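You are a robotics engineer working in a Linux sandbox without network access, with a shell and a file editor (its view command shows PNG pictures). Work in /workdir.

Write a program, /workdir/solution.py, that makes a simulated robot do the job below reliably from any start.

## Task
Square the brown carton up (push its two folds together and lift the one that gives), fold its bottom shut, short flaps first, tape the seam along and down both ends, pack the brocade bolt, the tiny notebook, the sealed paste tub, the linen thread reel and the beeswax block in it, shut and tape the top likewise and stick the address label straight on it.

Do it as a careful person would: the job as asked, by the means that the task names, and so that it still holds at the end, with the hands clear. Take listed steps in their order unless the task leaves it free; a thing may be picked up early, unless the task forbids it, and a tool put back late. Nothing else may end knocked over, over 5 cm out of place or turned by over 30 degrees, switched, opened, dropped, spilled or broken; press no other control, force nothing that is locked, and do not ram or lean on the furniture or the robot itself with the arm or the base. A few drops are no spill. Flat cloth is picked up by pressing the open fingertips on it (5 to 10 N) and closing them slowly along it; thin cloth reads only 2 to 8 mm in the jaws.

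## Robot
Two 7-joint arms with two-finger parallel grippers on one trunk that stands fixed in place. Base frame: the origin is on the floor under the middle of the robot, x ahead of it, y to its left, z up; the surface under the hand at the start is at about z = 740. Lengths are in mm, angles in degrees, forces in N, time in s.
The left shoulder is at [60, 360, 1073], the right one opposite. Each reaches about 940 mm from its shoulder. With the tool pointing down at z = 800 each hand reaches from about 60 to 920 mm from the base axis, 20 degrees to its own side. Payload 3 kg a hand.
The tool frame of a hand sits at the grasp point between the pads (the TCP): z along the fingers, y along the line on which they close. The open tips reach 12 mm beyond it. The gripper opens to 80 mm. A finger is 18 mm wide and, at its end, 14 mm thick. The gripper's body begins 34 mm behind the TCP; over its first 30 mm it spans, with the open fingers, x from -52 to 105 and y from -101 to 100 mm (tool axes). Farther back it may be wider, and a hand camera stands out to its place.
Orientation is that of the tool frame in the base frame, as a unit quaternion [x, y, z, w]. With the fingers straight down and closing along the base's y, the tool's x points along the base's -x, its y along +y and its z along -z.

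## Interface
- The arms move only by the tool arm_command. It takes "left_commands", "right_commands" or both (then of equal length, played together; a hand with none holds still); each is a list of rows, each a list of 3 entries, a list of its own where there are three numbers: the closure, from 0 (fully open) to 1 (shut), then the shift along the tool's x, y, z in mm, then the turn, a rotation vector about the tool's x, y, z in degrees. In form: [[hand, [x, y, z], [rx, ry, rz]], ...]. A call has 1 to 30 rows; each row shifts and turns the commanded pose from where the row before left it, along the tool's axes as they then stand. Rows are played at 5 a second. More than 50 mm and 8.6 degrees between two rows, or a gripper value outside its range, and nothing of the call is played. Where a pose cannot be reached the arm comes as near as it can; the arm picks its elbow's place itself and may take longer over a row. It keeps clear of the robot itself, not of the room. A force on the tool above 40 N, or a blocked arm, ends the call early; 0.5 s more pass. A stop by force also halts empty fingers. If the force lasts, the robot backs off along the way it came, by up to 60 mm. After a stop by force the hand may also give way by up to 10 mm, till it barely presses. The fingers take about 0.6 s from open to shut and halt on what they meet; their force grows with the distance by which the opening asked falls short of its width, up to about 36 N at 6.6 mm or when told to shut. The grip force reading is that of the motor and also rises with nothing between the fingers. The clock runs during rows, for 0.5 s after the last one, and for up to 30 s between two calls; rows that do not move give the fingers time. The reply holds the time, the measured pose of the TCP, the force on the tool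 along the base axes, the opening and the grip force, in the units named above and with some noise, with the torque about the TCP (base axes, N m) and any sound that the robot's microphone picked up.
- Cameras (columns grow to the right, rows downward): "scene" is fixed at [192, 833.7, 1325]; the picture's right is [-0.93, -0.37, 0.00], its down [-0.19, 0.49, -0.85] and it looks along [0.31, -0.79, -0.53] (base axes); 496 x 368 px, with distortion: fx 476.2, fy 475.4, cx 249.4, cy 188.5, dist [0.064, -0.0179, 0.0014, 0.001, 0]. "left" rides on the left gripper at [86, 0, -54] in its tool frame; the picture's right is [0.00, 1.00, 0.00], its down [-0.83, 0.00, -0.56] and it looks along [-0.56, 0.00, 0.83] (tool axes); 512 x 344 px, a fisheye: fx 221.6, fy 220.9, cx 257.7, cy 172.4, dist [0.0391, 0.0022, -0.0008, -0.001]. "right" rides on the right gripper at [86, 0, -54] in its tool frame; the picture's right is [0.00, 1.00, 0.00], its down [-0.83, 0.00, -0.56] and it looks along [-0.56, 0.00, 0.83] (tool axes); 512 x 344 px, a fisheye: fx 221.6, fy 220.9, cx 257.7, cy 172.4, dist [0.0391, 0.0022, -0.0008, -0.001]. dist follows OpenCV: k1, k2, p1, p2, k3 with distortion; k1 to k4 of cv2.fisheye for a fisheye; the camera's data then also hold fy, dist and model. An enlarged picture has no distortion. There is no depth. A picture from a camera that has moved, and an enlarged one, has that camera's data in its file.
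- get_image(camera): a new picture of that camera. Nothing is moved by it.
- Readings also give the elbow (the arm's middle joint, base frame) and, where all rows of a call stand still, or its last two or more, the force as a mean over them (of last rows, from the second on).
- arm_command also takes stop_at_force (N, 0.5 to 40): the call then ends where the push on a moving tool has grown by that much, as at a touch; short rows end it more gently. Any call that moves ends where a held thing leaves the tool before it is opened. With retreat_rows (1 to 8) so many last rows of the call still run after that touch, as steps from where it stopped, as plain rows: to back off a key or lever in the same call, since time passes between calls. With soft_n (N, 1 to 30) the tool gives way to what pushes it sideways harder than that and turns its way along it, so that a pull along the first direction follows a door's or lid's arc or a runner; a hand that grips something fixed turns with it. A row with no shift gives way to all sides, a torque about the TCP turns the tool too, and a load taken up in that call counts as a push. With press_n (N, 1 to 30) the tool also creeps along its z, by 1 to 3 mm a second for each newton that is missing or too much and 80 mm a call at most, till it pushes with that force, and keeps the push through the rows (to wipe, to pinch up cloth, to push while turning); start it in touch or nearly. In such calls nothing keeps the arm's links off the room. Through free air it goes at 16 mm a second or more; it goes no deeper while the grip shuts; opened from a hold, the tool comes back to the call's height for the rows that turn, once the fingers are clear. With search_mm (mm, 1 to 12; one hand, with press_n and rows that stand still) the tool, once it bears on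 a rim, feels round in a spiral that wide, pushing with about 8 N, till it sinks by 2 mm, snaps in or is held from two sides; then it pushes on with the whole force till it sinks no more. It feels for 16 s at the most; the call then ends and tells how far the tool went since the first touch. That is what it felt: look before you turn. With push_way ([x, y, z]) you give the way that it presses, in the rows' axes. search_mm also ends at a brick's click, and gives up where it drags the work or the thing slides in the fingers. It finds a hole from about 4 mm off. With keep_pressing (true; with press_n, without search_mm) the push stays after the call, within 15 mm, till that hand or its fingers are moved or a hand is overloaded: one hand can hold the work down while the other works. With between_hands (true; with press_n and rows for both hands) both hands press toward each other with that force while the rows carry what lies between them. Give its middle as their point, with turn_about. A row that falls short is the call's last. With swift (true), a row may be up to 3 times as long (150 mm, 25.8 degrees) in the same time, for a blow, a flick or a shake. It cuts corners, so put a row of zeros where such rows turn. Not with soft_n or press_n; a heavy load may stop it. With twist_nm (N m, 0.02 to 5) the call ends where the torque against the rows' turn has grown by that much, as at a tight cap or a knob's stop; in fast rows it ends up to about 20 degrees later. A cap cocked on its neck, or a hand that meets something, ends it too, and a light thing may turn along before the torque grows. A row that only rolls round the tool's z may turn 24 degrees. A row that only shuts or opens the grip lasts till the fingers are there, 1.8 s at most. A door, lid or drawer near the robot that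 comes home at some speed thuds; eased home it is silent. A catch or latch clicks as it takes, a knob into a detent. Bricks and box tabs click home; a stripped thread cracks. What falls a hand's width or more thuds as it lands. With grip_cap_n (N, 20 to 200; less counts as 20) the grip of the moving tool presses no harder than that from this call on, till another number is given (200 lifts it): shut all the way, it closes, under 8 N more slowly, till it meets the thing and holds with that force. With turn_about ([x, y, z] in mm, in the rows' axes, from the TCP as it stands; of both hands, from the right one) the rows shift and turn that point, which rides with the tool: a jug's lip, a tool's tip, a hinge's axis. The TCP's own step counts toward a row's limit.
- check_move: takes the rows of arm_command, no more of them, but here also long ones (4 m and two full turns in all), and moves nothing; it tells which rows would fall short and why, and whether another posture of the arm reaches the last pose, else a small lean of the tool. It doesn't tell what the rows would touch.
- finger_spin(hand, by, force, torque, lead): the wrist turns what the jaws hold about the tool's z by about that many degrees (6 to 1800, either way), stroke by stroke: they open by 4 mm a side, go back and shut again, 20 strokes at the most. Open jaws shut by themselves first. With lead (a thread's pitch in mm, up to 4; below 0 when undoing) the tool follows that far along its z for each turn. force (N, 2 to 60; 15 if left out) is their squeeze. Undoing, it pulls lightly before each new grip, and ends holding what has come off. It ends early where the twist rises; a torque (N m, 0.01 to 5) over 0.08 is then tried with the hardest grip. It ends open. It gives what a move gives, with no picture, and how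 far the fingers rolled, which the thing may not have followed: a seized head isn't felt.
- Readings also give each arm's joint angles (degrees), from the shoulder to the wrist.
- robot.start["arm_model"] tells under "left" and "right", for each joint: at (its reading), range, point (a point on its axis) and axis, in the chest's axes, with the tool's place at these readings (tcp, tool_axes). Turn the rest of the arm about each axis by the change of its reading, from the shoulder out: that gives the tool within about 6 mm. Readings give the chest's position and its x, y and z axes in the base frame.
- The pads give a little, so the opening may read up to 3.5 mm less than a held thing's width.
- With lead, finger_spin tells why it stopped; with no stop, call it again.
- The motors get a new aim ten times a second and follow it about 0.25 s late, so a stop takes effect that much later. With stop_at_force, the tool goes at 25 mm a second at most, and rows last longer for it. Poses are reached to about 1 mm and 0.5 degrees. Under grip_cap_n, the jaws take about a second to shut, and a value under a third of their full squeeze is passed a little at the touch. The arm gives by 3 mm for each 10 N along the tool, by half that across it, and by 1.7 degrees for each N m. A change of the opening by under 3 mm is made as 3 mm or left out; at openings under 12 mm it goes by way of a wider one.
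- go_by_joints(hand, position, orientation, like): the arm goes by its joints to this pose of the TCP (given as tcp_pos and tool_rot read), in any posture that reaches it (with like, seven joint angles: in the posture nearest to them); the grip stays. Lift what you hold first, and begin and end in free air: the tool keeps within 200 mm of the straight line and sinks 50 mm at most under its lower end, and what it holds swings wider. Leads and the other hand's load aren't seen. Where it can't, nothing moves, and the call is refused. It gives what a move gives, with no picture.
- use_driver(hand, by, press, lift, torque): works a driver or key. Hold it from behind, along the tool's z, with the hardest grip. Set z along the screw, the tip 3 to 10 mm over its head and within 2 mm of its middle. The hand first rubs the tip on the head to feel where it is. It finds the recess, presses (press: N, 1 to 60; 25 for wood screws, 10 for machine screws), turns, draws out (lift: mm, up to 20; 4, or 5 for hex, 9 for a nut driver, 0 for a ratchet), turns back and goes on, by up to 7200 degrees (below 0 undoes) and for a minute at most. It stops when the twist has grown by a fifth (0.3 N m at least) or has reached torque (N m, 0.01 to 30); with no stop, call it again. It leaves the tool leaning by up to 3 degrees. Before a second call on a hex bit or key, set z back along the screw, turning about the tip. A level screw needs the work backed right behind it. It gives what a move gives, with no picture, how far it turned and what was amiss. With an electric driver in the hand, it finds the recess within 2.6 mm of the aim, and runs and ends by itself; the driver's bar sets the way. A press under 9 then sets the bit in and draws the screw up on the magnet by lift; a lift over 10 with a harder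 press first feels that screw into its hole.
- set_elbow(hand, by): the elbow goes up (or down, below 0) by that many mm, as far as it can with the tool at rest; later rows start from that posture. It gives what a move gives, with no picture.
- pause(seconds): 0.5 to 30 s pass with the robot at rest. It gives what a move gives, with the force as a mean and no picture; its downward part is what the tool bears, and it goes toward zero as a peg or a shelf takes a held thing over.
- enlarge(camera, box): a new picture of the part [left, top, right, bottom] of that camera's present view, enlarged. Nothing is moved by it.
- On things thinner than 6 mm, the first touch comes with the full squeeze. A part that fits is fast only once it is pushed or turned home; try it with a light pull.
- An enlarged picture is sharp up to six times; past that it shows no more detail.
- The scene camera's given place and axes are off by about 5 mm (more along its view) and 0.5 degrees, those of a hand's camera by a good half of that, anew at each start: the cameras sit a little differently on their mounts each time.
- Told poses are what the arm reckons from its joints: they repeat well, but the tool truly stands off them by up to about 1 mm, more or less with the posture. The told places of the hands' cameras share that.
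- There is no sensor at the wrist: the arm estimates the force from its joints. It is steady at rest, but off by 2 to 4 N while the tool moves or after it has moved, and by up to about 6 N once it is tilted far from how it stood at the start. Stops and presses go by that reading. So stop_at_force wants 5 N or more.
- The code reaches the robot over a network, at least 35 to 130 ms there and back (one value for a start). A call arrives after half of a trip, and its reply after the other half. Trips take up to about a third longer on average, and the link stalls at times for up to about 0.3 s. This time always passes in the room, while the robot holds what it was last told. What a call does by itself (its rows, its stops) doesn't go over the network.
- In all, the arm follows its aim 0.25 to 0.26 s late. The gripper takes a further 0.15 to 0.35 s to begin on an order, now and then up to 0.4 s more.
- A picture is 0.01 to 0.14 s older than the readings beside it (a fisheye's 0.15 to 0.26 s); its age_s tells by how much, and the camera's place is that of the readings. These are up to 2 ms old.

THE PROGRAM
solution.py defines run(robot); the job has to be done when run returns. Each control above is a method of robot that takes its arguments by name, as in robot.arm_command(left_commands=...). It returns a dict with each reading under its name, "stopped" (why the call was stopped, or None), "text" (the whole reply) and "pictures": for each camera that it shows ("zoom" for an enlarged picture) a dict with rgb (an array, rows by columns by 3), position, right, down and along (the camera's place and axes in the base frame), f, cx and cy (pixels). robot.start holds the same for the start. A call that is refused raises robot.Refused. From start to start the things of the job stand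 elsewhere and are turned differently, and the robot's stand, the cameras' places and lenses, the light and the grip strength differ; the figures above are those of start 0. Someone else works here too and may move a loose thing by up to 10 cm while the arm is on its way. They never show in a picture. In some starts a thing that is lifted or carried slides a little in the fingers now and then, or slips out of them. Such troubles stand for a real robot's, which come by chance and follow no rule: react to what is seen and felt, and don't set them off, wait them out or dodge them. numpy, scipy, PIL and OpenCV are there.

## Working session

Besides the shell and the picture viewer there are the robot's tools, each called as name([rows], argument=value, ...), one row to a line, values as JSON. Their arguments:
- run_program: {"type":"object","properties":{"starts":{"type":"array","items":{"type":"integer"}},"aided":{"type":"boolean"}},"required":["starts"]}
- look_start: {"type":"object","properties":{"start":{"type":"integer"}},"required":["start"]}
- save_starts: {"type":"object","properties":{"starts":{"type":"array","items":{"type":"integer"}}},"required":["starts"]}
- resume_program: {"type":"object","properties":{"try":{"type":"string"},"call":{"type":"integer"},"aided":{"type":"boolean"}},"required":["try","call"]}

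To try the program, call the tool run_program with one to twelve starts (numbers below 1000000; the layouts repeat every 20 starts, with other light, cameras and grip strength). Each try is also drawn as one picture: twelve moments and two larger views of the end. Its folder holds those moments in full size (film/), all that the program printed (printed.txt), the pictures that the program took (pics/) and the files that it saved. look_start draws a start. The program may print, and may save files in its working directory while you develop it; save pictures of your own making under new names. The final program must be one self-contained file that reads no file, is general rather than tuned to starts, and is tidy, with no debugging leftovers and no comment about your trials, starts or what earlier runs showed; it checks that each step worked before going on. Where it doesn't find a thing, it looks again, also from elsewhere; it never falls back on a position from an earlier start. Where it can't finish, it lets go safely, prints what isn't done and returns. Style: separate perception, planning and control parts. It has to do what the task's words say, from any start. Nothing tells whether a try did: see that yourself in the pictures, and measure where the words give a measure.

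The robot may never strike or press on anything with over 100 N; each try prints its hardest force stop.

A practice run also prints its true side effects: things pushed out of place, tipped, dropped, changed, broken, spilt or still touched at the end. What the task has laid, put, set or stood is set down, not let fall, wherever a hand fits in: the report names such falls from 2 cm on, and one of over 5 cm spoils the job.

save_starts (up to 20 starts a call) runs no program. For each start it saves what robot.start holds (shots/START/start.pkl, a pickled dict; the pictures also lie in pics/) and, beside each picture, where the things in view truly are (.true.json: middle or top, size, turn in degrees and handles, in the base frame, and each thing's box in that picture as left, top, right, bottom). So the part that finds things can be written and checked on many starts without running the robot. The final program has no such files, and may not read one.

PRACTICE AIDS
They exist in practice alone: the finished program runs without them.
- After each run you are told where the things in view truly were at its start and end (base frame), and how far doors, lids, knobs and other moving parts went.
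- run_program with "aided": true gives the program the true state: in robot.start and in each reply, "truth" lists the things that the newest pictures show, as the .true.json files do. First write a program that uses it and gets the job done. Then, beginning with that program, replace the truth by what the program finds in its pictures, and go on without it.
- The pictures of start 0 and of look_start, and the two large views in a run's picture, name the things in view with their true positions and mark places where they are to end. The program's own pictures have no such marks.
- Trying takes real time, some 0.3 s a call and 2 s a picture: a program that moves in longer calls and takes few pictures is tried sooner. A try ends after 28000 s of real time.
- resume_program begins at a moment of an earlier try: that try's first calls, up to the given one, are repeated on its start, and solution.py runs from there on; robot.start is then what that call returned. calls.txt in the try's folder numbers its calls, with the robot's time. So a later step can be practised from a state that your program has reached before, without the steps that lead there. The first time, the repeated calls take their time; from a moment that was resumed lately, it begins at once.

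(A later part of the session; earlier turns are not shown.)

```bash
cd /workdir; cat src/h_job.py
```

```text
# =============================================================================
# Control: the steps of the job
# =============================================================================

TRIES = 3
CARRY_Z = 1010.0


class Job:
    """Each step begins with a look, acts, and raises Trouble unless it sees or feels that it worked."""

    def __init__(self, robot):
        self.arms = Arms(robot)
        self.eyes = Eyes(self.arms)
        self.room = self.site = self.label = None
        self.goods = {}                     # where each good was last seen
        self.guesses, self.seen = [], None  # what the carton may be like now, and what it was seen to be
        self.gun = None                     # where the gun belongs
        self.gun_grip = None                # the right hand in the gun's frame, once it has been taken from there

    def steps(self):
        return [("find the things", self.survey),
                ("square the carton up", self.square),
                ("stand it bottom up", self.stand_up),
                ("turn it lengthwise", self.turn_onto_site),
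                ("fold its bottom shut", self.fold),
                ("tape its bottom", self.tape),
                ("tip it onto its end", partial(self.turn_over, TIP_OVER, BOTTOM_UP, ON_END)),
                ("set it upright", partial(self.turn_over, SET_UPRIGHT, ON_END, UPRIGHT)),
                ("spread its top flaps", self.spread),
                *[(f"pack the {stow.good.name}", partial(self.pack, stow)) for stow in STOWAGES],
                ("fold its top shut", self.fold),
                ("tape its top", self.tape),
                ("stick the label on", self.stick_label)]

    def attempt(self, name, step):
        for _ in range(TRIES):
            try:
                step()
                return True
            except Trouble as trouble:
                print(f"Trouble while trying to {name}: {trouble}")
                self.withdraw()
        return False

    def withdraw(self):
        """Let go, and bring both hands back the way their fingers point, and up. The gun is put away first."""
        arms = self.arms
        for hand in ("right", "left"):
            try:
                if hand == "right" and self.gun_grip is not None and arms.opening(hand) > 15:
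                    arms.move(speed=15, exact=False, right=arms.aim[hand] @ pose((35, 0, 0)))
                    self.return_gun()
                if arms.opening(hand) > arms.asked[hand] + 1:
                    arms.jaws(hand, min(OPEN, arms.opening(hand) + 10), 3)
                back = arms.aim[hand] @ pose((0, 0, -35))
                up = within_reach(hand, raised(back, max(0, SAFE_Z - back[2, 3])))
                arms.move(speed=25, rest=1, exact=False, **{hand: [back, up]})
            except Trouble as trouble:
                print(f"Trouble while withdrawing the {hand} hand: {trouble}")

    # Keeping track of the carton.

    def expect(self, *guesses):
        """Say what the carton may be like once the hands have been at it, the intended state first."""
        self.guesses, self.seen = list(guesses), None

    def sight_carton(self, views):
        """The carton as these views show it, or None."""
        carton, found = follow_carton(views, self.guesses, self.eyes.hands())
        self.seen = carton if found.support > 0.47 and found.count > 40 else None
        if self.seen:
            self.guesses = [carton]
        return self.seen

    def watch(self, *where):
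        """Both hands' views of the carton, from opposite sides."""
        self.arms.go_look(**{hand: watching(side, self.guesses[0].middle, *where) for hand, side in HANDS.items()})
        views = self.eyes.look(*HANDS)
        self.sight_carton(views)
        self.arms.true_up()
        return views

    def carton(self):
        """The carton as it is now, looked at from several sides if need be."""
        for bearing in (55, 90, 125):
            if not self.seen:
                self.watch(bearing)
        require(self.seen, "the carton is not to be seen in a known state")
        return self.seen

    # The steps.

    def survey(self):
        arms, eyes = self.arms, self.eyes
        shots = []
        for x in (400, 520, 300):
            arms.go_look(opening=OPEN, **{hand: survey_pose(side, x) for hand, side in HANDS.items()})
            shots += [eyes.shoot(hand) for hand in HANDS]
            views = eyes.views(shots)
            flat, board, gun = find_flat_carton(views), find_goods_board(views), find_gun(views)
            if not any(thing is None for thing in (flat, board, gun)):
                break
        else:
            raise Trouble("the carton, the goods' board or the tape gun is not to be seen")
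        middle = Carton(LYING, flat.values).middle
        aside = {"left": viewing_goods(board), "right": viewing_gun(gun)}
        near = {}
        for hand, other in (("left", "right"), ("right", "left")):
            for view in trimming_poses(HANDS[hand], middle):
                arms.go_look(height=980, **{hand: view, other: aside[other]})
                shots.append(eyes.shoot(hand))
            near[other] = eyes.shoot(other)
        eyes.trims = {}
        eyes.trims, flat = trim_cameras(eyes.views(shots), [hand for hand, _ in shots], flat.values)
        require(flat.support > 0.6, "the views of the flat carton do not agree")
        views = eyes.views(shots + list(near.values()))
        goods_view, gun_view = eyes.views([near["left"], near["right"]])
        self.room = Room(find_table(views), find_goods_board(views), find_gun([gun_view]))
        require(not any(thing is None for thing in vars(self.room).values()), "the table's layout is not clear")
        self.gun, self.label = self.room.gun, self.room.gun @ LABEL_ON_GUN
        self.goods = find_goods([goods_view], self.room.goods_board)
        self.site = choose_site(self.room, self.goods)
        self.seen = Carton(LYING, vec(*flat.values, 0, 0, 0, 0))
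        self.guesses = [self.seen]

    def square(self):
        arms = self.arms
        carton = self.carton()
        if carton.shear < 10:
            for _ in range(TRIES):
                flat = carton.site
                arms.travel(height=950, opening=0, left=on_low_fold(flat, -15, 130),
                            right=on_lifting_fold(flat, carton.shear, -15, 130))
                carton = self.sight_carton(self.eyes.look(*HANDS)) or self.carton()
                if gap(flat, carton.site)[0] < 15:
                    break
            self.expect(carton.bent([SHEAR], 13, 2, 60))
            self.part_walls(carton.site, carton.shear)
            angle = 13
        else:
            angle = carton.shear
            arms.travel(opening={"left": 0, "right": OPEN}, left=raised(off_rising_wall(carton.site, angle), 150),
                        right=over_lifting_fold(carton.site, angle, -8, 150))
        self.expect(carton.bent([SHEAR], 83, 2, 110))
        self.raise_wall(carton.site, angle)
        require(self.carton().shear > 65, "the carton fell flat again")

    def part_walls(self, flat, angle):
        """Push the two folds together and lift the one that gives, till the walls stay apart."""
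        arms = self.arms
        arms.move(left=[on_low_fold(flat, -8, 4), on_low_fold(flat, -3)], rest=1,
                  right=[on_lifting_fold(flat, angle, -8, 5), on_lifting_fold(flat, angle, -3)])
        steps = ((2, 2.5), (5.5, 2.5), (5.5, 11), (11, 11), (16, 7), (20, 5), (26, 4), (32, 4), (38, 4))
        arms.move(speed=8, left=[on_low_fold(flat, push) for _, push in steps],
                  right=[on_lifting_fold(flat, max(angle, step), push) for step, push in steps])
        arms.move(left=on_low_fold(flat, 0),
                  right=[on_lifting_fold(flat, *step) for step in ((28, 2), (18, 0), (12, -8))])

    def raise_wall(self, flat, angle):
        """Carry the lifted fold up and well past square, and hold it there: the card springs back."""
        arms = self.arms

        def holding(at):
            return over_lifting_fold(flat, at, 2, np.interp(at, (40, 60), (3, -1)))

        arms.move(opening={"right": OPEN}, left=off_rising_wall(flat, angle),
                  right=[over_lifting_fold(flat, angle, -8, height) for height in (70, 3)])
        angles = [angle, *np.arange(5 * (angle // 5) + 10, 101, 5)]
        arms.move(left=[off_rising_wall(flat, at) for at in angles], right=[holding(at) for at in angles])
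        away = pose(flat[:3, 0] * -25 + (0, 0, 25)) @ arms.aim["left"]
        arms.move(left=[away, put(flat, (-330, 0, 250), down(180))])
        arms.move(right=[holding(at) for at in range(105, 131, 5)], rest=30)
        arms.move(speed=25, right=[holding(at) for at in range(125, 89, -5)]
                  + [pose(flat[:3, 0] * out + (0, 0, up)) @ holding(90) for out, up in ((30, 8), (60, 60))])

    def roll(self, roll, start, end):
        """Squeeze the carton between the hands, lift it, roll it a quarter turn and set it down."""
        arms = self.arms

        def hands(*steps):
            return both(roll.hand, *[(roll.carton(start, end, share, lift), push, rise)
                                     for share, lift, push, rise in steps])

        arms.travel(opening=30, rest=0, **both(roll.beside, (start,)))
        arms.move(rest=1, **hands((0, 0, -50, 100), (0, 0, -28, 0)))
        arms.move(speed=10, rest=2, **hands((0, 0, 4, 0)))
        lift = roll.lift
        arms.move(speed=30, turn=7, **hands((0, lift / 2, 4, 0), (0.3, lift, 4, 0), (0.7, 0.9 * lift, 4, 0), (1, 20, 4, 0)))
        arms.move(speed=20, rest=1, **hands((1, 0, 4, 0)))
        away = hands((1, 0, -15, 0), (1, 0, -50, 20), (1, 0, -70, 130))
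        arms.move(**{hand: away[hand] + [roll.beside(side, end)] for hand, side in HANDS.items()})

    def stand_up(self):
        carton = self.carton()
        if carton.stance == LYING:
            stand = choose_stand(self.room, self.site)
            self.expect(carton.moved(stand, BOTTOM_UP).bent([SHEAR], carton.shear, 60, 100),
                        carton.bent([SHEAR], carton.shear, 40, 110))
            grip_height = STAND_UP.heights[0] + STAND_UP.grip[1]
            self.roll(STAND_UP, carton.site @ pose((grip_height * cosd(carton.shear) / sind(carton.shear), 0, 0)), stand)
        require(self.carton().stance == BOTTOM_UP, "the carton does not stand")

    def off_site(self, carton):
        distance, angle = gap(carton.site, self.site)
        return distance > 18 or angle > 6

    def turn_onto_site(self):
        """Take the carton by a standing flap, and turn it so that its seam runs away from the robot."""
        arms = self.arms
        carton = self.carton()
        if self.off_site(carton):
            start = carton.site
            arms.travel(opening={"right": 40}, right=[on_standing_flap(start, 60), on_standing_flap(start, 0)])
            self.expect(carton.moved(self.site).bent([SHEAR], carton.shear, 60, 100), carton)
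            require(arms.jaws("right", 0) > 0.8, "the fingers missed the flap")
            arms.move(turn=7, rest=1, right=[on_standing_flap(blend(start, self.site, share), 12)
                                             for share in np.linspace(0, 1, 7)] + [on_standing_flap(self.site, 0)])
            arms.jaws("right", 30)
            arms.move(right=on_standing_flap(self.site, 60))
        require(not self.off_site(self.carton()), "the carton is not on its site")

    def fold(self):
        if self.carton().flaps(LONG_FLAPS).max() < 15:
            self.fold_short_flaps()
        self.crease_long_flaps()

    def fold_short_flaps(self):
        """Bend both short flaps in, far past level, so that they stay down."""
        arms = self.arms
        carton = self.carton()
        hands = partial(both, lambda side, x, height: at_short_flap(side, carton.site, carton.stance, x, height))
        wide = 180 - 55 * sind(min(0, carton.flaps(SHORT_FLAPS).min()))
        self.expect(carton.bent(SHORT_FLAPS, 90, -10, 110).bent([SHEAR], 90, 80, 100))
        arms.travel(opening=OPEN, rest=0, **hands((wide, 130), (wide, 52)))
        arms.move(speed=12, **hands((165, 52), (135, 48), (119, 35), (119, -36), (137, -36)))
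        arms.call("pause", seconds=5)
        arms.move(**hands((119, -20), (119, 110)))
        require(self.carton().flaps(SHORT_FLAPS).min() > 65, "a short flap stands up again")

    def crease_long_flaps(self):
        """Bend both long flaps in at once, raising them first if they are spread. They spring half way back."""
        arms = self.arms
        carton = self.carton()
        hands = partial(both, lambda side, *step: creasing(side, carton.site, carton.stance, *step))
        edges = partial(both, lambda side, *step: at_long_flap_edge(side, carton.site, carton.stance, *step))
        outward = min(90, -carton.flaps(LONG_FLAPS).min())
        self.expect(carton.bent(LONG_FLAPS, 50 if outward < 20 else 25, -95, 90))
        if outward < 20:
            arms.travel(opening=OPEN, rest=0, **hands((-max(0, outward), -18)))
        else:
            arms.travel(opening=OPEN, rest=0, **edges((outward, -20)))
            arms.move(speed=12, **edges((outward, -1), *[(angle, 0) for angle in np.linspace(outward, 0, 10)[1:]]))
        arms.move(speed=10, **hands(*[(angle, 0) for angle in range(15, 91, 15)], (90, 6)))
        arms.call("pause", seconds=4)
        arms.move(speed=25, **hands((70, 0), (45, -8), (20, -25), (0, -50)))
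        require(self.carton().flaps(LONG_FLAPS).min() > 8, "a long flap did not take its fold")

    def hold_shut(self, carton):
        """Press both long flaps down with the left hand; if they stand steeply, the right folds one first."""
        arms, site, middle = self.arms, carton.site, carton.stance
        shut = astride(site, middle, 90)
        if carton.flaps(LONG_FLAPS).min() > (38 if middle == BOTTOM_UP else 62):
            arms.go_look(right=viewing_gun(self.gun))
            arms.travel(opening=OPEN, rest=0, left=raised(shut, 70))
            arms.move(speed=14, left=raised(shut, 16))
            arms.jaws("left", ASTRIDE_OPENING, 2)
            arms.move(speed=7, rest=2, left=raised(shut, -8))
        else:
            arc = [(angle, 0) for angle in range(15, 91, 15)]
            arms.travel(opening={"left": ASTRIDE_OPENING, "right": 0}, rest=0,
                        left=raised(astride(site, middle, 0, -110), 90), right=on_right_flap(site, middle, 0, -25))
            arms.move(speed=11, right=[on_right_flap(site, middle, *step) for step in (*arc, (90, 4))])
            arms.move(left=astride(site, middle, 0, -25))
            arms.move(speed=11, left=[astride(site, middle, *step) for step in arc[:-1]])
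            arms.move(speed=7, rest=2, left=[shut, raised(shut, -8)])
            arms.move(right=[on_right_flap(site, middle, 90, -40), pose((0, -90, 130)) @ arms.aim["right"]])
        require(8 < arms.force("left")[2] < 36, "the flaps do not lie as they should under the left hand")

    def reach_for_gun(self):
        """Bring the right hand over the gun's handle, looking till it stays put. Gives the gun's frame."""
        arms, gun = self.arms, self.gun
        for _ in range(TRIES):
            arms.go_look(opening=44, right=viewing_gun(gun))
            found = find_gun(self.eyes.look("right"))
            if found is None:
                arms.go_look(right=survey_pose(-1))
                found = find_gun(self.eyes.look("right"))
                require(found is not None, "the tape gun is not to be seen")
            moved, gun = gap(found, gun)[0], found
            if moved < 40:
                arms.travel(height=900, right=raised(gun @ GUN_GRIP, 45))
                found = follow_handle(self.eyes.look("right"), gun)
                if found is not None and abs(apply(inverse(gun) @ found, HANDLE_GRIP)[1] - HANDLE_GRIP[1]) < 5:
                    return gun
        raise Trouble("the tape gun does not stay put")

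    def grip_gun(self, hand):
        require(self.arms.move(right=hand, options={"stop_at_force": 12}), "the fingers met something beside the gun")
        require(20 < self.arms.jaws("right", 0) < 24, "the fingers missed the gun's handle")

    def shift_gun(self, start, end):
        """Move the gun a little way over its board, by the top of its handle."""
        if gap(start, end)[0] > 3:
            self.grip_gun(start @ SHALLOW_GRIP)
            self.arms.move(speed=12, rest=1, right=[raised(gun @ SHALLOW_GRIP, height)
                                                    for gun, height in ((start, 3), (end, 3), (end, 0))])
            self.arms.jaws("right", 44, 2)

    def take_gun(self):
        gun = self.reach_for_gun()
        if self.gun_grip is None:
            self.gun = gun
        self.shift_gun(gun, off_feeder(gun, self.room.gun))
        self.grip_gun(off_feeder(gun, self.room.gun) @ GUN_GRIP)
        self.gun_grip = GUN_GRIP

    def check_gun(self):
        """See how the gun sits in the fingers, and allow for it if it has slid."""
        hand = self.arms.pose("right")
        gun = follow_handle(self.eyes.look("right"), hand @ inverse(self.gun_grip))
        require(gun is not None and 20 < self.arms.opening("right") < 25, "the gun is not in the fingers as it should be")
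        x, _, z = (inverse(gun) @ hand)[:3, 3]
        grip = pose((x, HANDLE_GRIP[1], z), ry(to_rotvec((inverse(gun) @ hand)[:3, :3] @ down(180).T)[1]) @ down(180))
        if max(gap(grip, self.gun_grip)) > 2.5:
            self.gun_grip = grip
        require(max(gap(grip, GUN_GRIP)) < 16, "the gun has slid far in the fingers")

    def return_gun(self):
        arms, rest = self.arms, off_feeder(self.gun, self.room.gun)
        here, hand = arms.aim["right"], rest @ self.gun_grip
        arms.move(right=[raised(here, max(0, 1100 - here[2, 3])), raised(hand, 250), raised(hand, 25)])
        arms.move(right=raised(hand, 0.5), options={"stop_at_force": 15})
        self.gun_grip = None
        arms.jaws("right", 44, 2)
        self.shift_gun(rest, self.gun)
        arms.move(right=raised(arms.aim["right"], 120))

    def lay_tape(self, site, middle):
        """One strip: up the far end, along the seam and down the near end, where the blade cuts it."""
        arms = self.arms

        def gun(*steps):
            return [taping(site, middle, *step) @ self.gun_grip for step in steps]

        def check(where):
            require(20 < arms.opening("right") < 25, f"the gun has shifted in the fingers {where}")
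            require(arms.heard()[-1:] == ["rip"], f"no tape ran off the roll {where}")

        arms.move(rest=1, right=[raised(arms.aim["right"], 200)] + gun((130, 100, 20, -200), (155, 25, FAR_PITCH)))
        self.check_gun()
        arms.move(right=gun((155, 25, FAR_PITCH), (133, -TAIL - 12, FAR_PITCH)))
        arms.heard()
        arms.move(speed=8, rest=1, right=gun((117, -TAIL, FAR_PITCH)))
        arms.move(speed=10, right=gun((117, -10, FAR_PITCH)))
        arms.move(speed=8, turn=5, right=gun((117, 4, FAR_PITCH), (116, 17, FAR_PITCH), (106, 17, 0)))
        arms.move(speed=8, turn=4, rest=1, right=gun((105, 8, 0), (80, 8, 0)))
        check("at the far end")
        arms.move(left=[raised(arms.aim["left"], 68), pose(site[:3, 1] * 60) @ beside_seam(site, middle, 70),
                        beside_seam(site, middle, 10)])
        arms.move(speed=8, rest=1, left=beside_seam(site, middle, -9))
        arms.move(speed=15, rest=1, right=gun((50, 9, -15), (-110, 9, -15)))
        check("along the seam")
        arms.move(speed=10, turn=7, right=gun((-116, 17, -20), (-122, 17, NEAR_PITCH), (-130, 8, NEAR_PITCH),
                                              (-130, -4, NEAR_PITCH)))
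        arms.move(speed=6, rest=1, right=gun((-117, -6, NEAR_PITCH)))
        arms.move(speed=8, rest=1, right=gun((-117, -TAIL - 2, NEAR_PITCH)))
        check("at the near end")
        for pitch in CUT_PITCHES:
            arms.move(speed=6, rest=1, right=gun((-117, -TAIL - 2, pitch)))
            if "snap" in arms.heard():
                break
        arms.move(speed=8, right=gun((-140, -TAIL - 2, pitch)))
        arms.move(right=gun((-145, 50, -20), (0, 100, 0, -250)))

    def tape(self):
        carton = self.carton()
        self.expect(carton.bent(LONG_FLAPS, SHUT, 0, 90))
        self.hold_shut(carton)
        self.take_gun()
        self.lay_tape(carton.site, carton.stance)
        self.arms.move(left=pose((0, 30, 100)) @ self.arms.aim["left"])
        self.return_gun()
        self.watch(25, carton.stance + LID + 200)
        require(self.carton().flaps(LONG_FLAPS).min() > 62, "the tape does not hold the flaps down")

    def turn_over(self, roll, before, after):
        carton = self.carton()
        if carton.stance == before:
            rolled = carton.moved(self.site, after)
            if after == UPRIGHT:
                rolled = rolled.bent([SHEAR], 180 - carton.shear).bent(LONG_FLAPS + SHORT_FLAPS, 0, -30, 30)
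            self.expect(rolled, carton)
            self.roll(roll, crosswise(carton.site), crosswise(self.site))
        require(self.carton().stance == after, "the carton did not roll over")

    def spread(self):
        """Bend the long top flaps out and down, so that they stay out of the hand's way."""
        arms = self.arms
        carton = self.carton()
        hands = partial(both, lambda side, *step: spreading(side, carton.site, *step))
        inward = max(0, carton.flaps(LONG_FLAPS).max()) + 12
        self.expect(carton.bent(LONG_FLAPS, -90, -120, 20))
        arms.travel(opening=0, rest=0, **hands((-inward, 56, 70), (-inward,)))
        arms.move(speed=13, **hands(*[(angle,) for angle in range(0, 151, 10)]))
        arms.call("pause", seconds=4)
        arms.move(speed=25, **hands((120,), (90,), (90, 56, 120)))
        require(self.carton().flaps(LONG_FLAPS).max() < -70, "a long flap stands up again")

    def reach_for(self, stow, site):
        """Bring the left hand close over a good, looking till it stays put. Gives the grip and its width."""
        arms, good, board = self.arms, stow.good, self.room.goods_board
        for _ in range(TRIES + 1):
            frame = self.goods.pop(good.name, None)
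            if frame is None:
                arms.go_look(height=CARRY_Z, left=viewing_goods(board))
                frame = find_good(self.eyes.look("left"), good, board[:2, 3], (280, 280), self.goods.values())
                if frame is None:
                    continue
            grip, width, _ = choose_grip(stow, frame, site)
            arms.travel(height=CARRY_Z, opening=min(OPEN, width + 26), left=raised(grip, 35))
            found = find_good(self.eyes.look("left"), good, frame[:2, 3], (120, 120), self.goods.values())
            if found is not None and norm(found[:2, 3] - frame[:2, 3]) < 12:
                return min(stow.grips(found), key=lambda option: gap(option[0], grip)[1])
        raise Trouble(f"the {good.name} is not to be seen")

    def pack(self, stow):
        arms, site = self.arms, self.carton().site
        grip, width = self.reach_for(stow, site)
        require(arms.move(left=[raised(grip, 25), grip], options={"stop_at_force": 10}),
                "the fingers met something on their way down")
        require(abs(arms.jaws("left", 0, grip_cap_n=20) - width + 1) < 5, "the fingers missed it")
        arms.travel(height=CARRY_Z, left=raised(site @ stow.release, 150))
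        self.expect(*self.guesses)
        release = (self.sight_carton(self.eyes.look("right")) or self.carton()).site @ stow.release
        arms.travel(height=release[2, 3] + 150, rest=0, left=raised(release, 25))
        arms.move(left=release, options={"stop_at_force": 10})
        require(arms.opening("left") > width - 8, "it slipped out of the fingers")
        arms.jaws("left", width + 7, 3)
        arms.move(rest=1, left=raised(release, CARRY_Z - release[2, 3]))
        self.eyes.look("left")

    def stick_label(self):
        arms = self.arms
        carton = self.carton()
        arms.go_look(opening={"left": 0, "right": 30}, right=viewing_gun(self.label @ inverse(LABEL_ON_GUN)))
        label = find_label(self.eyes.look("right"), self.label)
        require(label is not None, "the label is not to be seen")
        self.label = label
        arms.travel(height=960, rest=0, right=[on_label(label, 27, 50, 50), on_label(label, 27, 0, 30)])
        arms.move(speed=10, rest=1, right=on_label(label, 27))
        arms.jaws("right", 0)
        arms.move(speed=6, right=[on_label(label @ pose((0, y, 0)), slope, height)
                                  for slope, y, height in ((27, 0, 4), (24, 0, 10), (24, 2, 20), (22, 5, 32), (18, 5, 50), (10, 0, 90))])
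        place = carton.site @ LABEL_ON_LID
        self.expect(carton)
        arms.move(rest=3, opening={"left": 0}, left=pressing_label(place, 30, 190, 150),
                  right=[on_label(label, 5, 170), on_label(place, 5, 90, 0, 15), on_label(place, 5, 45, 0, 15)])
        arms.move(speed=6, turn=4, rest=2, right=[on_label(place, 5, 22, 0, 15), on_label(place, 5, 18)])
        arms.move(left=[pressing_label(place, 25, 17, height) for height in (60, 20)])
        arms.move(speed=6, rest=2, left=pressing_label(place, 25, 17, -3))
        arms.move(opening=14, rest=3, right=on_label(place, 5, 22))
        arms.move(speed=6, right=on_label(place @ pose((0, -40, 0)), 5, 22))
        arms.move(right=on_label(place @ pose((0, -150, 0)), 5, 80))
        for x, y in ((-30, 17), (-30, -22), (30, -22)):
            here = arms.aim["left"]
            arms.move(speed=25, left=[raised(here, 20), pressing_label(place, x, y, 17)])
            arms.move(speed=8, rest=1, left=pressing_label(place, x, y, -3))
        place = self.carton().site @ LABEL_ON_LID
        label = find_label(self.eyes.look(*HANDS), place)
        require(label is not None, "the label is not on the carton")


def run(robot):
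    job = Job(robot)
    steps = job.steps()
    for i, (name, step) in enumerate(steps):
        if not job.attempt(name, step):
            print("Not done: " + ", ".join(name for name, _ in steps[i:]) + ".")
            return
    print("The carton is packed, taped and labelled.")
```

```bash
cd /workdir; cat dev/harness.py dev/truth.py dev/x1.py tools/lg.py tools/ed.py tools/lay.py; cat tools/dry.py; ls tools dev runs; nproc
```

```text
# ---- dev harness ----
import pickle,time,traceback,base64,zlib
CHEAT=True; RESUME=None; ONLY=None; EXTRA=True#OPT
LOG=[]; STATES={}
class Spy:
    def __init__(s,r,n): s.r=r; s.Refused=r.Refused; s.start=r.start; s.n=n; s.truth={}; s.note(r.start)
    def note(s,r):
        tr=r.get('truth') or []
        if isinstance(tr,dict): tr=tr.get('things',tr)
        for t in tr: s.truth[t['name']]=dict(t,n=s.n)
        return tr
    def __getattr__(s,name):
        def f(**k):
            s.n+=1; r=getattr(s.r,name)(**k); tr=s.note(r)
            e=dict(kind='call',n=s.n,name=name,truth=tr,opts={a:b for a,b in k.items() if 'commands' not in a},rows={a:len(b) for a,b in k.items() if 'commands' in a},
                   r={a:b for a,b in r.items() if a not in('pictures','truth','text')},heard=[l for l in r['text'].split('\n') if l.strip() and (l.split(':')[0] not in r or l.startswith('heard')) and not l.startswith('truth')])
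            e['pics']={c:dict(p,rgb=cv2.imencode('.png',np.asarray(p['rgb'],np.uint8))[1].tobytes()) for c,p in (r.get('pictures') or {}).items()}
            for p in (r.get('pictures') or {}).values(): p['n']=s.n
            LOG.append(e); return r
        return f
    def fresh(s,n): return [t for t in s.truth.values() if t['n']>=n]
_play=Arms.play
def play(s,rows,*a):
    try: return _play(s,rows,*a)
    finally:
        if LOG and LOG[-1]['kind']=='call': LOG[-1]['aim']={h:p[-1] for h,p in rows.items()}
Arms.play=play
_views=Eyes.views
def views(s,shots):
    vs=_views(s,shots)
    for v,(h,p) in zip(vs,shots): v.src=(p.get('n'),h,s.trims.get(h),s.gains[h])
    return vs
Eyes.views=views
def say(*a): print('  #%d'%SPY.n,*a); LOG.append(dict(kind='say',n=SPY.n,text=' '.join(map(str,a))))
_follow=follow_carton
def follow_carton(vs,guesses,hiding=(),**k):
    t0=time.process_time(); c,f=_follow(vs,guesses,hiding,**k); dt=time.process_time()-t0
    tc=true_carton(SPY.fresh(min(v.src[0] for v in vs)),guesses) if SPY.truth else None
    LOG.append(dict(kind='carton',n=SPY.n,views=[v.src for v in vs],guesses=[vars(g) for g in guesses],hands=[f_ for _,f_ in hiding[::len(HAND_SHAPES)]],got=vars(c),support=f.support,count=f.count,dt=dt,true=tc and (tc[0],vars(tc[1]),tc[2])))
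    if tc:
        d=np.zeros(8); d[tc[2]]=(c.values-tc[1].values)[tc[2]]
        bad=c.stance!=tc[1].stance or f.support<=.47 or np.abs(d[:2]).max()>3 or abs(d[2])>1.5 or abs(d[3])>3 or np.abs(d[4:]).max()>12
        if tc[0]>4: say('carton in no known state, rms %.0f'%tc[0])
        elif bad:
            if not CHEAT: say('carton off',np.round(d).astype(int),'%.2f'%f.support)
            if CHEAT: return tc[1],Fit(tc[1].values,1,200)
    return c,f
def _spied(fn,name_of,dyaw_of,per):
    def g(vs,*a,**k):
        t0=time.process_time(); F=fn(vs,*a,**k); dt=time.process_time()-t0; name=name_of(a); t=SPY.truth.get(name)
        if t and t['n']<min(v.src[0] for v in vs): t=None
        LOG.append(dict(kind='thing',n=SPY.n,name=name,views=[v.src for v in vs],args=[x.name if isinstance(x,Good) else list(x) if hasattr(x,'mapping') else x for x in a],got=F,true=t,dt=dt))
        if t:
            T_=tframe(t,dyaw_of(name)); rd='tub' in name or 'reel' in name
            e=None if F is None else np.append(F[:3,3]-T_[:3,3],0 if rd else wrap(yaw_of(F)-yaw_of(T_),0,per))
            if e is None or np.abs(e).max()>4.5:
                if len(vs)==1: say(name,'off',e if e is None else np.round(e).astype(int))
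                if CHEAT: return level(*t['centre'],wrap(yaw_of(T_),0,per))
        return F
    return g
find_gun=_spied(find_gun,lambda a:'red tape gun',lambda n:0,360)
find_label=_spied(find_label,lambda a:'address label',lambda n:90,180)
find_good=_spied(find_good,lambda a:a[0].name,lambda n:0 if 'wax' in n else 90,180)
_fh=follow_handle
def follow_handle(vs,gun):
    F=_fh(vs,gun); t=SPY.truth.get('red tape gun')
    LOG.append(dict(kind='handle',n=SPY.n,views=[v.src for v in vs],guess=gun,got=F,true=t if t and t['n']>=vs[0].src[0] else None))
    if F is None or max(gap(F,gun))>2.5: say('handle',None if F is None else np.append(apply(inverse(gun)@F,HANDLE_GRIP)-HANDLE_GRIP,to_rotvec((inverse(gun)@F)[:3,:3])))
    return F
def dump(job):
    st={k:v for k,v in vars(job).items() if k not in('arms','eyes')}
    def plain(v):
        if isinstance(v,(Carton,Room,Table)): return ('@',type(v).__name__,{k:plain(x) for k,x in vars(v).items()})
        return [plain(x) for x in v] if isinstance(v,list) else v
    return pickle.dumps(dict(job={k:plain(v) for k,v in st.items()},arms={k:v for k,v in vars(job.arms).items() if k not in('robot','reading')},eyes={k:v for k,v in vars(job.eyes).items() if k!='arms'}))
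def undump(job,b):
    def full(v):
        if isinstance(v,tuple) and v and isinstance(v[0],str) and v[0]=='@': return globals()[v[1]](**{k:full(x) for k,x in v[2].items()})
        return [full(x) for x in v] if isinstance(v,list) else v
    d=pickle.loads(b); vars(job).update({k:full(v) for k,v in d['job'].items()}); vars(job.arms).update(d['arms']); vars(job.eyes).update(d['eyes'])
    if job.gun is None and job.room: job.gun=job.room.gun
def scene_zoom(job,P,half):
    if not hasattr(SPY.r,'get_image'): return
    c=SPY.__dict__.get('cam') or SPY.__dict__.setdefault('cam',job.arms.call('get_image',camera='scene')['pictures']['scene'])
    u,v=View(dict(c,model=None)).project(P); r=half*c['f']/norm(P-c['position'])
    job.arms.call('enlarge',camera='scene',box=[int(max(0,u-r)),int(max(0,v-r*.75)),int(min(496,u+r)),int(min(368,v+r*.75))])
def save(): pickle.dump(dict(log=LOG,states=STATES),open('log.pkl','wb'))
_withdraw=Job.withdraw
def withdraw(s):
    LOG.append(dict(kind='say',n=SPY.n,text='withdraw')); print('   (call %d)'%SPY.n)
    if EXTRA: s.arms.call('get_image',camera='scene')
    _withdraw(s)
Job.withdraw=withdraw
def run(robot):
    global SPY
    SPY=Spy(robot,RESUME[0] if RESUME else 0); job=Job(SPY); t0=time.time(); first=0; marks=[]
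    if RESUME: first=RESUME[1]; undump(job,zlib.decompress(base64.b85decode(RESUME[2])))
    try:
        if 'experiment' in globals(): experiment(job); return
        for i,(name,step) in list(enumerate(job.steps()))[first:ONLY]:
            STATES[i]=(SPY.n,dump(job)); LOG.append(dict(kind='say',n=SPY.n,text='STEP %d %s'%(i,name)))
            ok=job.attempt(name,step)
            if EXTRA and ('tape' in name or 'label' in name or 'reel' in name): scene_zoom(job,job.guesses[0].middle,190)
            save()
            if not ok: print('FAILED step',i,name); break
        else: STATES[i+1]=(SPY.n,dump(job)); print('all steps done')
    except Exception: print(traceback.format_exc()[-700:])
    finally: save(); print('clock %.0f real %.0f'%(job.arms.reading['clock'],time.time()-t0))
# ---- dev: truth helpers ----
from scipy.optimize import least_squares
np.set_printoptions(precision=1,suppress=True,linewidth=200)
def true_carton(truth,guesses):
    obs=[]
    for t in truth:
        n=t['name']
        if not n.startswith('brown carton') or 'centre' not in t: continue
        lg='left' not in n and 'right' not in n
        if 'flap' in n: obs.append((t['pivot'],[1,2,7,8] if lg else [4,5,10,11],t))
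        else: obs.append((t['centre'],[0,6] if lg else [3,9],t))
    if len(obs)<3: return None
    P=np.array([o[0] for o in obs]); best=None
    for g in guesses:
        def pts(v):
            ps=g.parts(np.concatenate([v,g.values[4:]]))
            return np.array([apply(f,(0,-1.5,0)) if i%3==0 else f[:3,3] for i,(s,f) in enumerate(ps)])
        for dx,dy,ds in [(0,0,0)]+[(a,b,c) for c in ((0,-40,-75) if g.stance==LYING else (0,)) for a in (0,-70,70) for b in (0,-70,70)]:
            v=g.values[:4]+(dx,dy,0,ds)
            for it in range(3):
                Q=pts(v); idx=[min(o[1],key=lambda i:norm(Q[i]-p)) for o,p in zip(obs,P)]
                v=least_squares(lambda w:np.concatenate([(pts(w)[idx]-P).ravel(),(w-g.values[:4])*.01]),v,max_nfev=6).x
            rms=np.sqrt(((pts(v)[idx]-P)**2).sum(1).mean())
            if best is None or rms<best[0]:
                val=np.concatenate([v,g.values[4:]]); known=[0,1,2,3]
                for i,o in zip(idx,obs):
                    if i%3==1 and g.stance!=LYING: val[4+i//3]=o[2]['now']; known.append(4+i//3)
                best=(rms,Carton(g.stance,val),known)
            if best[0]<3: return best
    return best
def tframe(t,dyaw=0): return level(*t['centre'],t['yaw']+dyaw)
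def experiment(job):
    arms=job.arms; carton=job.carton(); site,middle=carton.site,carton.stance
    print(carton.values); job.hold_shut(carton); job.take_gun()
    def gun(x,h,p,yaw=0,y=0): return taping(site@turned(rz(yaw)),middle,x,h,p,y)@job.gun_grip
    def tw(): return to_rotvec((inverse(arms.aim['right'])@arms.pose('right'))[:3,:3])[2]
    arms.move(rest=1,right=[raised(arms.aim['right'],200),gun(130,100,20,0,-200),gun(155,25,25)])
    for pitch,yaw,pens in ((25,0,(6,9,12)),(25,-3.5,(6,9,12)),(25,3.5,(6,9)),(35,0,(4,6,9,12)),(18,0,(9,12))):
        for pen in pens:
            arms.move(right=gun(135,-60,pitch,yaw)); arms.heard(); b=tw()
            arms.move(speed=8,rest=1,right=gun(125-pen,-52,pitch,yaw)); o='p%d y%.0f pen%d: %.2f %s'%(pitch,yaw,pen,tw()-b,arms.heard())
            arms.move(speed=8,rest=1,right=gun(125-pen,-22,pitch,yaw)); o+=' %.2f %s o%.1f'%(tw()-b,arms.heard(),arms.opening('right'))
            arms.move(speed=8,right=gun(135,-22,pitch,yaw)); print(o,arms.heard(),'o%.1f'%arms.opening('right'))
"""log tools: exec(open('tools/lg.py').read()) or python3 tools/lg.py RUN FIRST LAST"""
import sys,pickle,glob,time
exec(''.join(open(f).read() for f in sorted(glob.glob('/workdir/src/*.py'))))
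exec(open('/workdir/dev/truth.py').read())
_v=open('/workdir/tools/vis.py').read(); exec(_v[_v.index('def draw'):_v.index('def surveys')])
def load(r): return pickle.load(open(sorted(glob.glob('/workdir/runs/%s/log.pkl'%r))[0],'rb'))
def runs(pat): return [f.split('/')[-2] for f in sorted(glob.glob('/workdir/runs/%s/log.pkl'%pat))]
def calls(d): return {e['n']:e for e in d['log'] if e['kind']=='call'}
def picture(d,n):
    p=dict(list(calls(d)[n]['pics'].values())[0]); p['rgb']=cv2.imdecode(np.frombuffer(p['rgb'],np.uint8),1); return p
def views_of(d,e): return [View(dict(picture(d,n),opening=reading(d,n)[h+'_opening']),t,g) for n,h,t,g in e['views']]
def hiding_of(e): return [(s,f) for f in e['hands'] for s in HAND_SHAPES]
def P(r,h): return pose(r[h+'_tcp_pos'],Rotation.from_quat(r[h+'_tool_rot']).as_matrix())
def I(v): return ' '.join('%d'%round(x) for x in v)
def show(d,a,b,hands=HANDS,joints=True,torque=False):
    for e in d['log']:
        if not a<=e['n']<=b: continue
        if e['kind']=='say': print('   ',e['text'])
        if e['kind']=='call' and e['name'] not in('get_image','enlarge'):
            r=e['r']; o='#%d t%.0f'%(e['n'],r['clock'])
            for h in hands:
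                if h+'_commands' not in e['rows'] and e['name']=='arm_command': continue
                o+=' |%s %s'%(h[0].upper(),I(r[h+'_tcp_pos']))
                if h in e.get('aim',{}): o+=' e(%s;%.0f)'%(I(P(r,h)[:3,3]-e['aim'][h][:3,3]),gap(P(r,h),e['aim'][h])[1])
                o+=' F(%s) o%.1f'%(I(r[h+'_force']),r[h+'_opening'])
                if torque: o+=' M(%.2f %.2f %.2f)'%tuple(r[h+'_torque'])
                if joints: o+=' q[%s]'%I(r[h+'_joint angles'])
            print(o,' / '.join(e['heard'])[:110])
def pics(d,ns,cols=3,s=1):
    sheet([cv2.resize(picture(d,n)['rgb'],None,fx=s,fy=s,interpolation=cv2.INTER_AREA if s<1 else cv2.INTER_CUBIC) for n in ns],cols,tags=ns)
if __name__=='__main__' and len(sys.argv)>3 and sys.argv[0].endswith('lg.py'):
    f=''.join(sys.argv[4:]); show(load(sys.argv[1]),int(sys.argv[2]),int(sys.argv[3]),[h for h in HANDS if h[0] in f] or HANDS,'q' in f,'m' in f)
def ang(d,*ns):
    c=calls(d)
    for n in ns:
        T={t['name']:t for t in c[n]['truth']}
        print('  @%d'%n,' '.join('%s=%.0f'%(''.join(w[0] for w in k.split()[2:4]),t['now']) for k,t in sorted(T.items()) if 'now' in t),[(I(t['centre']),t['yaw'],t['tilt']) for k,t in T.items() if k=='brown carton'])
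def things(d,n,keys,F=np.eye(4)):
    print('  @%d'%n,' | '.join('%s %s y%d t%d'%(t['name'].split()[-1],I(apply(inverse(F),t['centre'])),t['yaw'],t['tilt']) for t in calls(d)[n]['truth'] if any(k in t['name'] for k in keys) and 'yaw' in t and 'centre' in t))
def looks(d): return [e for e in d['log'] if e['kind']=='carton']
def state(d,i):
    return pickle.loads(d['states'][i][1])
def reading(d,n):
    c=calls(d)
    while 'right_tcp_pos' not in c[n]['r']: n-=1
    return c[n]['r']
def sub(f,a,b):
    f='/workdir/'+f; s=open(f).read(); assert s.count(a)==1,(f,a,s.count(a)); open(f,'w').write(s.replace(a,b))
def between(f,a,b,new):
    f='/workdir/'+f; s=open(f).read(); assert s.count(a)==1,(f,a,s.count(a)); i=s.index(a); j=s.index(b,i+1) if b else len(s); open(f,'w').write(s[:i]+new+s[j:])
A,B,C,D,E_,F,G,H=['src/%s.py'%n for n in 'a_geometry b_fitting c_things d_carton e_poses f_site g_arms h_job'.split()]
"""exec after lg.py: LAY = {k:(room,flat values,goods)}; plan() draws a layout from above"""
LAY={k:(Room(Table(**v['table']),v['board'],v['gun']),v['flat'],v['goods']) for k,v in sorted(pickle.load(open('/workdir/dev/layouts.pkl','rb')).items())}
def rect(F,hx,hy,x0=0,y0=0): return apply(F,[(x0+a*hx,y0+b*hy,0) for a,b in((1,1),(1,-1),(-1,-1),(-1,1))])
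def plan(k,extra=(),s=.25):
    room,flat,goods=LAY[k]; im=np.full((int(800*s),int(1250*s),3),40,np.uint8)
    def poly(p,c,closed=True): cv2.polylines(im,[np.int32(np.column_stack([(625-p[:,1])*s,(1000-p[:,0])*s])*16)],closed,c,1,cv2.LINE_AA,4)
    t=room.table; poly(np.array([(t.front,-600),(t.front,600)]),(0,160,0)); poly(np.column_stack([t.back,t.across]),(255,255,255),False)
    poly(rect(room.goods_board,170,110),(150,150,90)); poly(rect(room.gun,170,145,1,-75.5),(150,150,90)); poly(rect(room.gun,65,11,-88,-18),(255,0,0)); poly(rect(room.gun,50,50,35,9),(255,0,0))
    for g in (BOLT,NOTEBOOK,TUB,WAX,REEL):
        if g.name in goods: poly(rect(goods[g.name],g.size[0]/2,g.size[1]/2),(90,120,255))
    poly(rect(level(*flat[:2],0,flat[2]),185,126,75),(255,160,60))
    for p,c in extra: poly(p,c)
    return im
"""kinematic dry run of the control code with faked perception"""
import sys,pickle,glob,traceback
exec(''.join(open(f).read() for f in sorted(glob.glob('/workdir/src/*.py'))))
n=sys.argv[1] if len(sys.argv)>1 else '100'
d=pickle.load(open('/workdir/runs/051_start%s/views.pkl'%n,'rb')); tr=d['truth']
class Fake:
    class Refused(Exception): pass
    def __init__(s):
        s.start=d['start']; s.P={h:pose(s.start[h+'_tcp_pos'],Rotation.from_quat(s.start[h+'_tool_rot']).as_matrix()) for h in HANDS}; s.o=dict.fromkeys(HANDS,80.); s.t=0; s.n=0; s.np=0; s.k={h:[v['pic'] for v in d['log'] if v['hand']==h] for h in HANDS}; s.trace=[]
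    def rep(s,**k):
        s.n+=1; r=dict(text='heard: rip',stopped=None,clock=s.t,**k)
        for h in HANDS: r.update({h+'_tcp_pos':s.P[h][:3,3],h+'_tool_rot':Rotation.from_matrix(s.P[h][:3,:3]).as_quat(),h+'_force':[0,0,15.],h+'_torque':[0,0,0.],h+'_opening':s.o[h],h+'_grasp_force':0,h+'_joint angles':[0]*7})
        return r
    def arm_command(s,left_commands=None,right_commands=None,**k):
        if left_commands and right_commands: assert len(left_commands)==len(right_commands)
        for h,rows in (('left',left_commands),('right',right_commands)):
            for c,p,w in rows or []:
                assert 0<=c<=1 and norm(p)<=50 and norm(w)<=8.6 and len(rows)<=30,(c,p,w)
                s.P[h]=s.P[h]@pose(p,from_rotvec(w)); s.o[h]=80*(1-c)
        s.t+=.2*len(left_commands or right_commands)+.6; return s.rep()
    def pause(s,seconds): s.t+=seconds; return s.rep()
    def check_move(s,**k): return dict(s.rep(),text='every row is in reach')
    def get_image(s,camera): s.np+=1; L=s.k[camera]; return s.rep(pictures={camera:L.pop(0) if len(L)>1 else L[0]})
    def __getattr__(s,name): return lambda **k: s.rep()
def require(c,m): pass
def follow_carton(v,g,h=(),**k): return Carton(g[0].stance,g[0].values),Fit(None,1,200)
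def tframe(t,dy=0): return level(*t['centre'],t['yaw']+dy)
find_good=lambda v,g,*a,**k: tframe(tr[g.name],0 if g is WAX else 90)
find_gun=lambda *a,**k: tframe(tr['red tape gun'])
find_label=lambda v,near,*a,**k: near
follow_handle=lambda v,g: g
r=Fake(); job=Job(r)
for name,step in job.steps():
    step(); print('%-28s t=%.0f calls %d pics %d'%(name,r.t,r.n,r.np),{h:round(b) for h,b in job.arms.bearing.items()})
print(job.site[:2,3],yaw_of(job.site))
dev:
e1.py
e10.py
e11.py
e12.py
e13.py
e14.py
e15.py
e16.py
e17.py
e18.py
e19.py
e2.py
e20.py
e21.py
e22.py
e23.py
e24.py
e25.py
e26.py
e27.py
e28.py
e29.py
e3.py
e30.py
e31.py
e32.py
e33.py
e34.py
e4.py
e5.py
e6.py
e7.py
e8.py
e9.py
harness.py
kin.py
layouts.pkl
lib.py
sq.py
tp.py
truth.py
x1.py

runs:
002_start8
003_start0
004_start8
005_start8
006_start8
007_start8
008_start8
009_start13
009_start3
009_start8
010_start3
010_start8
011_start0
011_start8
012_start0
012_start8
013_start17
013_start8
014_start8
015_start28
015_start8
016_start28
016_start8
017_start28
017_start8
018_start28
018_start8
019_start28
020_start48
020_start68
020_start8
021_start68
022_start68
023_start28
023_start8
024_start8
025_start68
026_start68
027_start48
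027_start8
028_start8
029_start8
030_start8
031_start8
032_start8
033_start8
034_start8
035_start8
036_start8
037_start8
038_start8
039_start8
040_start8
041_start8
042_start8
043_start8
044_start8
045_start8
046_start8
047_start8
048_start8
049_start8
050_start10
050_start9
051_start100
051_start101
051_start102
051_start104
051_start105
051_start106
051_start109
051_start112
051_start114
051_start116
051_start117
051_start119
052_start109
053_start0
053_start11
053_start14
053_start3
053_start8
053_start9
054_start14
055_start8
056_start1
056_start12
056_start14
056_start4
056_start7
056_start9
057_start14
058_start10
058_start13
058_start15
058_start18

tools:
dry.py
dump.py
ed.py
geo.py
goods.py
ikmap.py
lay.py
lg.py
maps.py
mklay.py
mont.py
ortho20.py
reach1.py
reach2.py
reach3.py
vis.py
2
```

```bash
cd /workdir; cat runs/057_start14/printed.txt; cat /tmp/t7.py; cat /tmp/t10.py; sed -n 1,60p dev/kin.py
```

```text
[544.2  -5.3  -1.5  87.8  51.5  91.7  51.5  91.3]
p25 y0 pen6: -1.17 [] -1.06 [] o22.3 [] o22.0
p25 y0 pen9: -1.17 [] -0.95 ['rip'] o22.6 [] o22.0
p25 y0 pen12: -1.13 [] -1.01 ['rip'] o23.2 [] o22.0
p25 y-4 pen6: -1.23 [] -1.13 ['rip'] o22.6 [] o22.0
p25 y-4 pen9: -0.99 [] -0.83 ['rip'] o22.9 [] o22.0
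p25 y-4 pen12: -1.28 [] -0.99 ['rip'] o23.5 [] o22.0
p25 y4 pen6: -1.28 [] -1.17 ['rip'] o22.9 [] o22.0
p25 y4 pen9: -1.21 [] -1.05 [] o23.5 [] o22.0
p35 y0 pen4: -1.23 [] -0.91 [] o23.2 [] o22.0
p35 y0 pen6: -1.13 [] -0.84 [] o23.5 [] o22.0
p35 y0 pen9: -1.20 [] -0.91 [] o24.1 [] o22.0
p35 y0 pen12: -1.20 [] -1.13 [] o24.6 [] o22.3
p18 y0 pen9: -1.68 [] -1.51 [] o23.2 [] o22.0
p18 y0 pen12: -1.17 [] -0.99 [] o23.5 [] o22.0
clock 284 real 260
exec(open('/workdir/tools/lg.py').read())
def face(v,site,stance,sx,shear=90):
    # unrolled strip: far wall, top, near wall
    s,y=np.meshgrid(np.arange(-217,217,.75),np.arange(-50,50,.75),indexing='xy')
    top=stance+LID; x=np.clip(s,-113,113); z=top-(np.abs(s)-np.abs(x))
    p=apply(site,np.stack([x+y*cosd(shear)*0,y,z],-1)); im=cv2.remap(v.rgb,np.float32(v.project(p)),None,cv2.INTER_CUBIC)
    return im,s
ims=[];tags=[]
for r in runs('056_*'):
    d=load(r); step=None
    for e in d['log']:
        if e['kind']=='say' and e['text'].startswith('STEP'): step=e['text']
        if e['kind']=='carton' and 'tape' in step and len(e['views'])==2 and min(e['got']['values'][[4,6]])>60:
            vs=views_of(d,e); c=Carton(**e['got']); a,s=face(vs[0],c.site,c.stance,1); b,_=face(vs[1],c.site,c.stance,1)
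            im=np.where((s>0)[...,None],a,b); ims.append(np.clip(im*1.3,0,255).astype(np.uint8)); tags.append(r[9:]+' '+step[-6:]+' #%d'%e['n'])
sheet(ims,2,tags=tags)
exec(open('/workdir/tools/lg.py').read()); exec(open('/workdir/tools/lay.py').read())
ims=[]
for k,(room,flat,goods) in LAY.items():
    site=choose_site(room,goods); F=level(*flat[:2],TABLE_Z,flat[2])
    fl=room.clearance(apply(F,[(u,w,0) for u in(-110,-136) for w in(-14,0,14)])); fr=room.clearance(apply(F,[(u,w,0) for u in(260,286) for w in(-14,0,14)]))
    hl=min(room.clearance(apply(off_rising_wall(F,a),HAND_HULL)) for a in(0,60,80,100)); hr=room.clearance(apply(on_lifting_fold(F,2,-8),HAND_HULL))
    hv=min(room.clearance(apply(over_lifting_fold(F,a,0,0),HAND_HULL)) for a in(13,60,90,130))
    G=F@pose((8,0,0)); st=choose_stand(room,site)
    ro=[min(room.clearance(apply(STAND_UP.hand(s,STAND_UP.carton(G,st,sh),p),HAND_HULL)) for sh in(0,1) for p in(4,-28)) for s in(1,-1)]
    print(k,'front %.0f flat %s site %s y%.0f | fingers %.0f %.0f hull %.0f %.0f v %.0f roll %s'%(room.table.front,I(flat[:3]),I(site[:2,3]),yaw_of(site),fl,fr,hl,hr,hv,I(ro)))
    ims.append(plan(k,[(rect(site,113,78),(0,255,255))]))
sheet(ims,4,tags=list(LAY))

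class Arm:
    def __init__(s,start,h):
        m=start['arm_model'][h]; C=T(start['chest position'],np.array(start['chest axes']).T)
        s.q0=np.array(m['at']); s.lo,s.hi=np.array(m['range']).T
        s.p=ap(C,m['point']); s.a=np.array(m['axis'])@C[:3,:3].T; s.a/=np.linalg.norm(s.a,axis=1)[:,None]
        R=Rot.from_matrix(np.array(m['tool_axes']).T).as_matrix()
        s.T0=C@T(m['tcp'],R)
        s.K=np.array([[[0,-a[2],a[1]],[a[2],0,-a[0]],[-a[1],a[0],0]] for a in s.a]); s.K2=s.K@s.K
    def fk(s,q):
        d=np.radians(q-s.q0); Rs=np.eye(3)+np.sin(d)[:,None,None]*s.K+(1-np.cos(d))[:,None,None]*s.K2
        R=np.eye(3); t=np.zeros(3); P=np.zeros((7,3)); A=np.zeros((7,3))
        for i in range(7):
            P[i]=R@s.p[i]+t; A[i]=R@s.a[i]; t=t+R@(s.p[i]-Rs[i]@s.p[i]); R=R@Rs[i]
        return T(t,R)@s.T0,P,A
    def ik(s,G,q,it=25,pull=.05):
        q=np.array(q,float); mid=(s.lo+s.hi)/2; half=(s.hi-s.lo)/2
        for k in range(it):
            M,P,A=s.fk(q)
            e=np.concatenate([(G[:3,3]-M[:3,3])/300,Rot.from_matrix(G[:3,:3]@M[:3,:3].T).as_rotvec()])
            if k>3 and np.abs(e).max()<1e-3: break
            J=np.vstack([np.cross(A,M[:3,3]-P).T/300,A.T])
            x=(q-mid)/half; w=1/(1+ (np.abs(x)/.9)**12*3)
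            Jw=J*w; Ji=(Jw.T@np.linalg.inv(Jw@Jw.T+1e-4*np.eye(6)))*w[:,None]
            n=-pull*x**5*(k<3)*3; dq=Ji@(e-J@n)+n
            q=np.clip(q+np.degrees(dq/max(1,np.abs(dq).max()/.25)),s.lo,s.hi)
        M,P,A=s.fk(q)
        return q,np.linalg.norm(G[:3,3]-M[:3,3])+5*np.linalg.norm(rvec(G[:3,:3]@M[:3,:3].T))
    def follow(s,q,way):
        """worst error and least margin to the joint limits along poses"""
        A=s.fk(np.array(q,float))[0]; err=0; mar=(999,0)
        for B in way:
            n=nsteps(A,B,50,10)
            for i in range(1,n+1):
                q,e=s.ik(lerp(A,B,i/n),q); err=max(err,e); m=np.minimum(q-s.lo,s.hi-q); mar=min(mar,(m.min(),int(m.argmin())+1))
            A=B
        return q,err,mar
```

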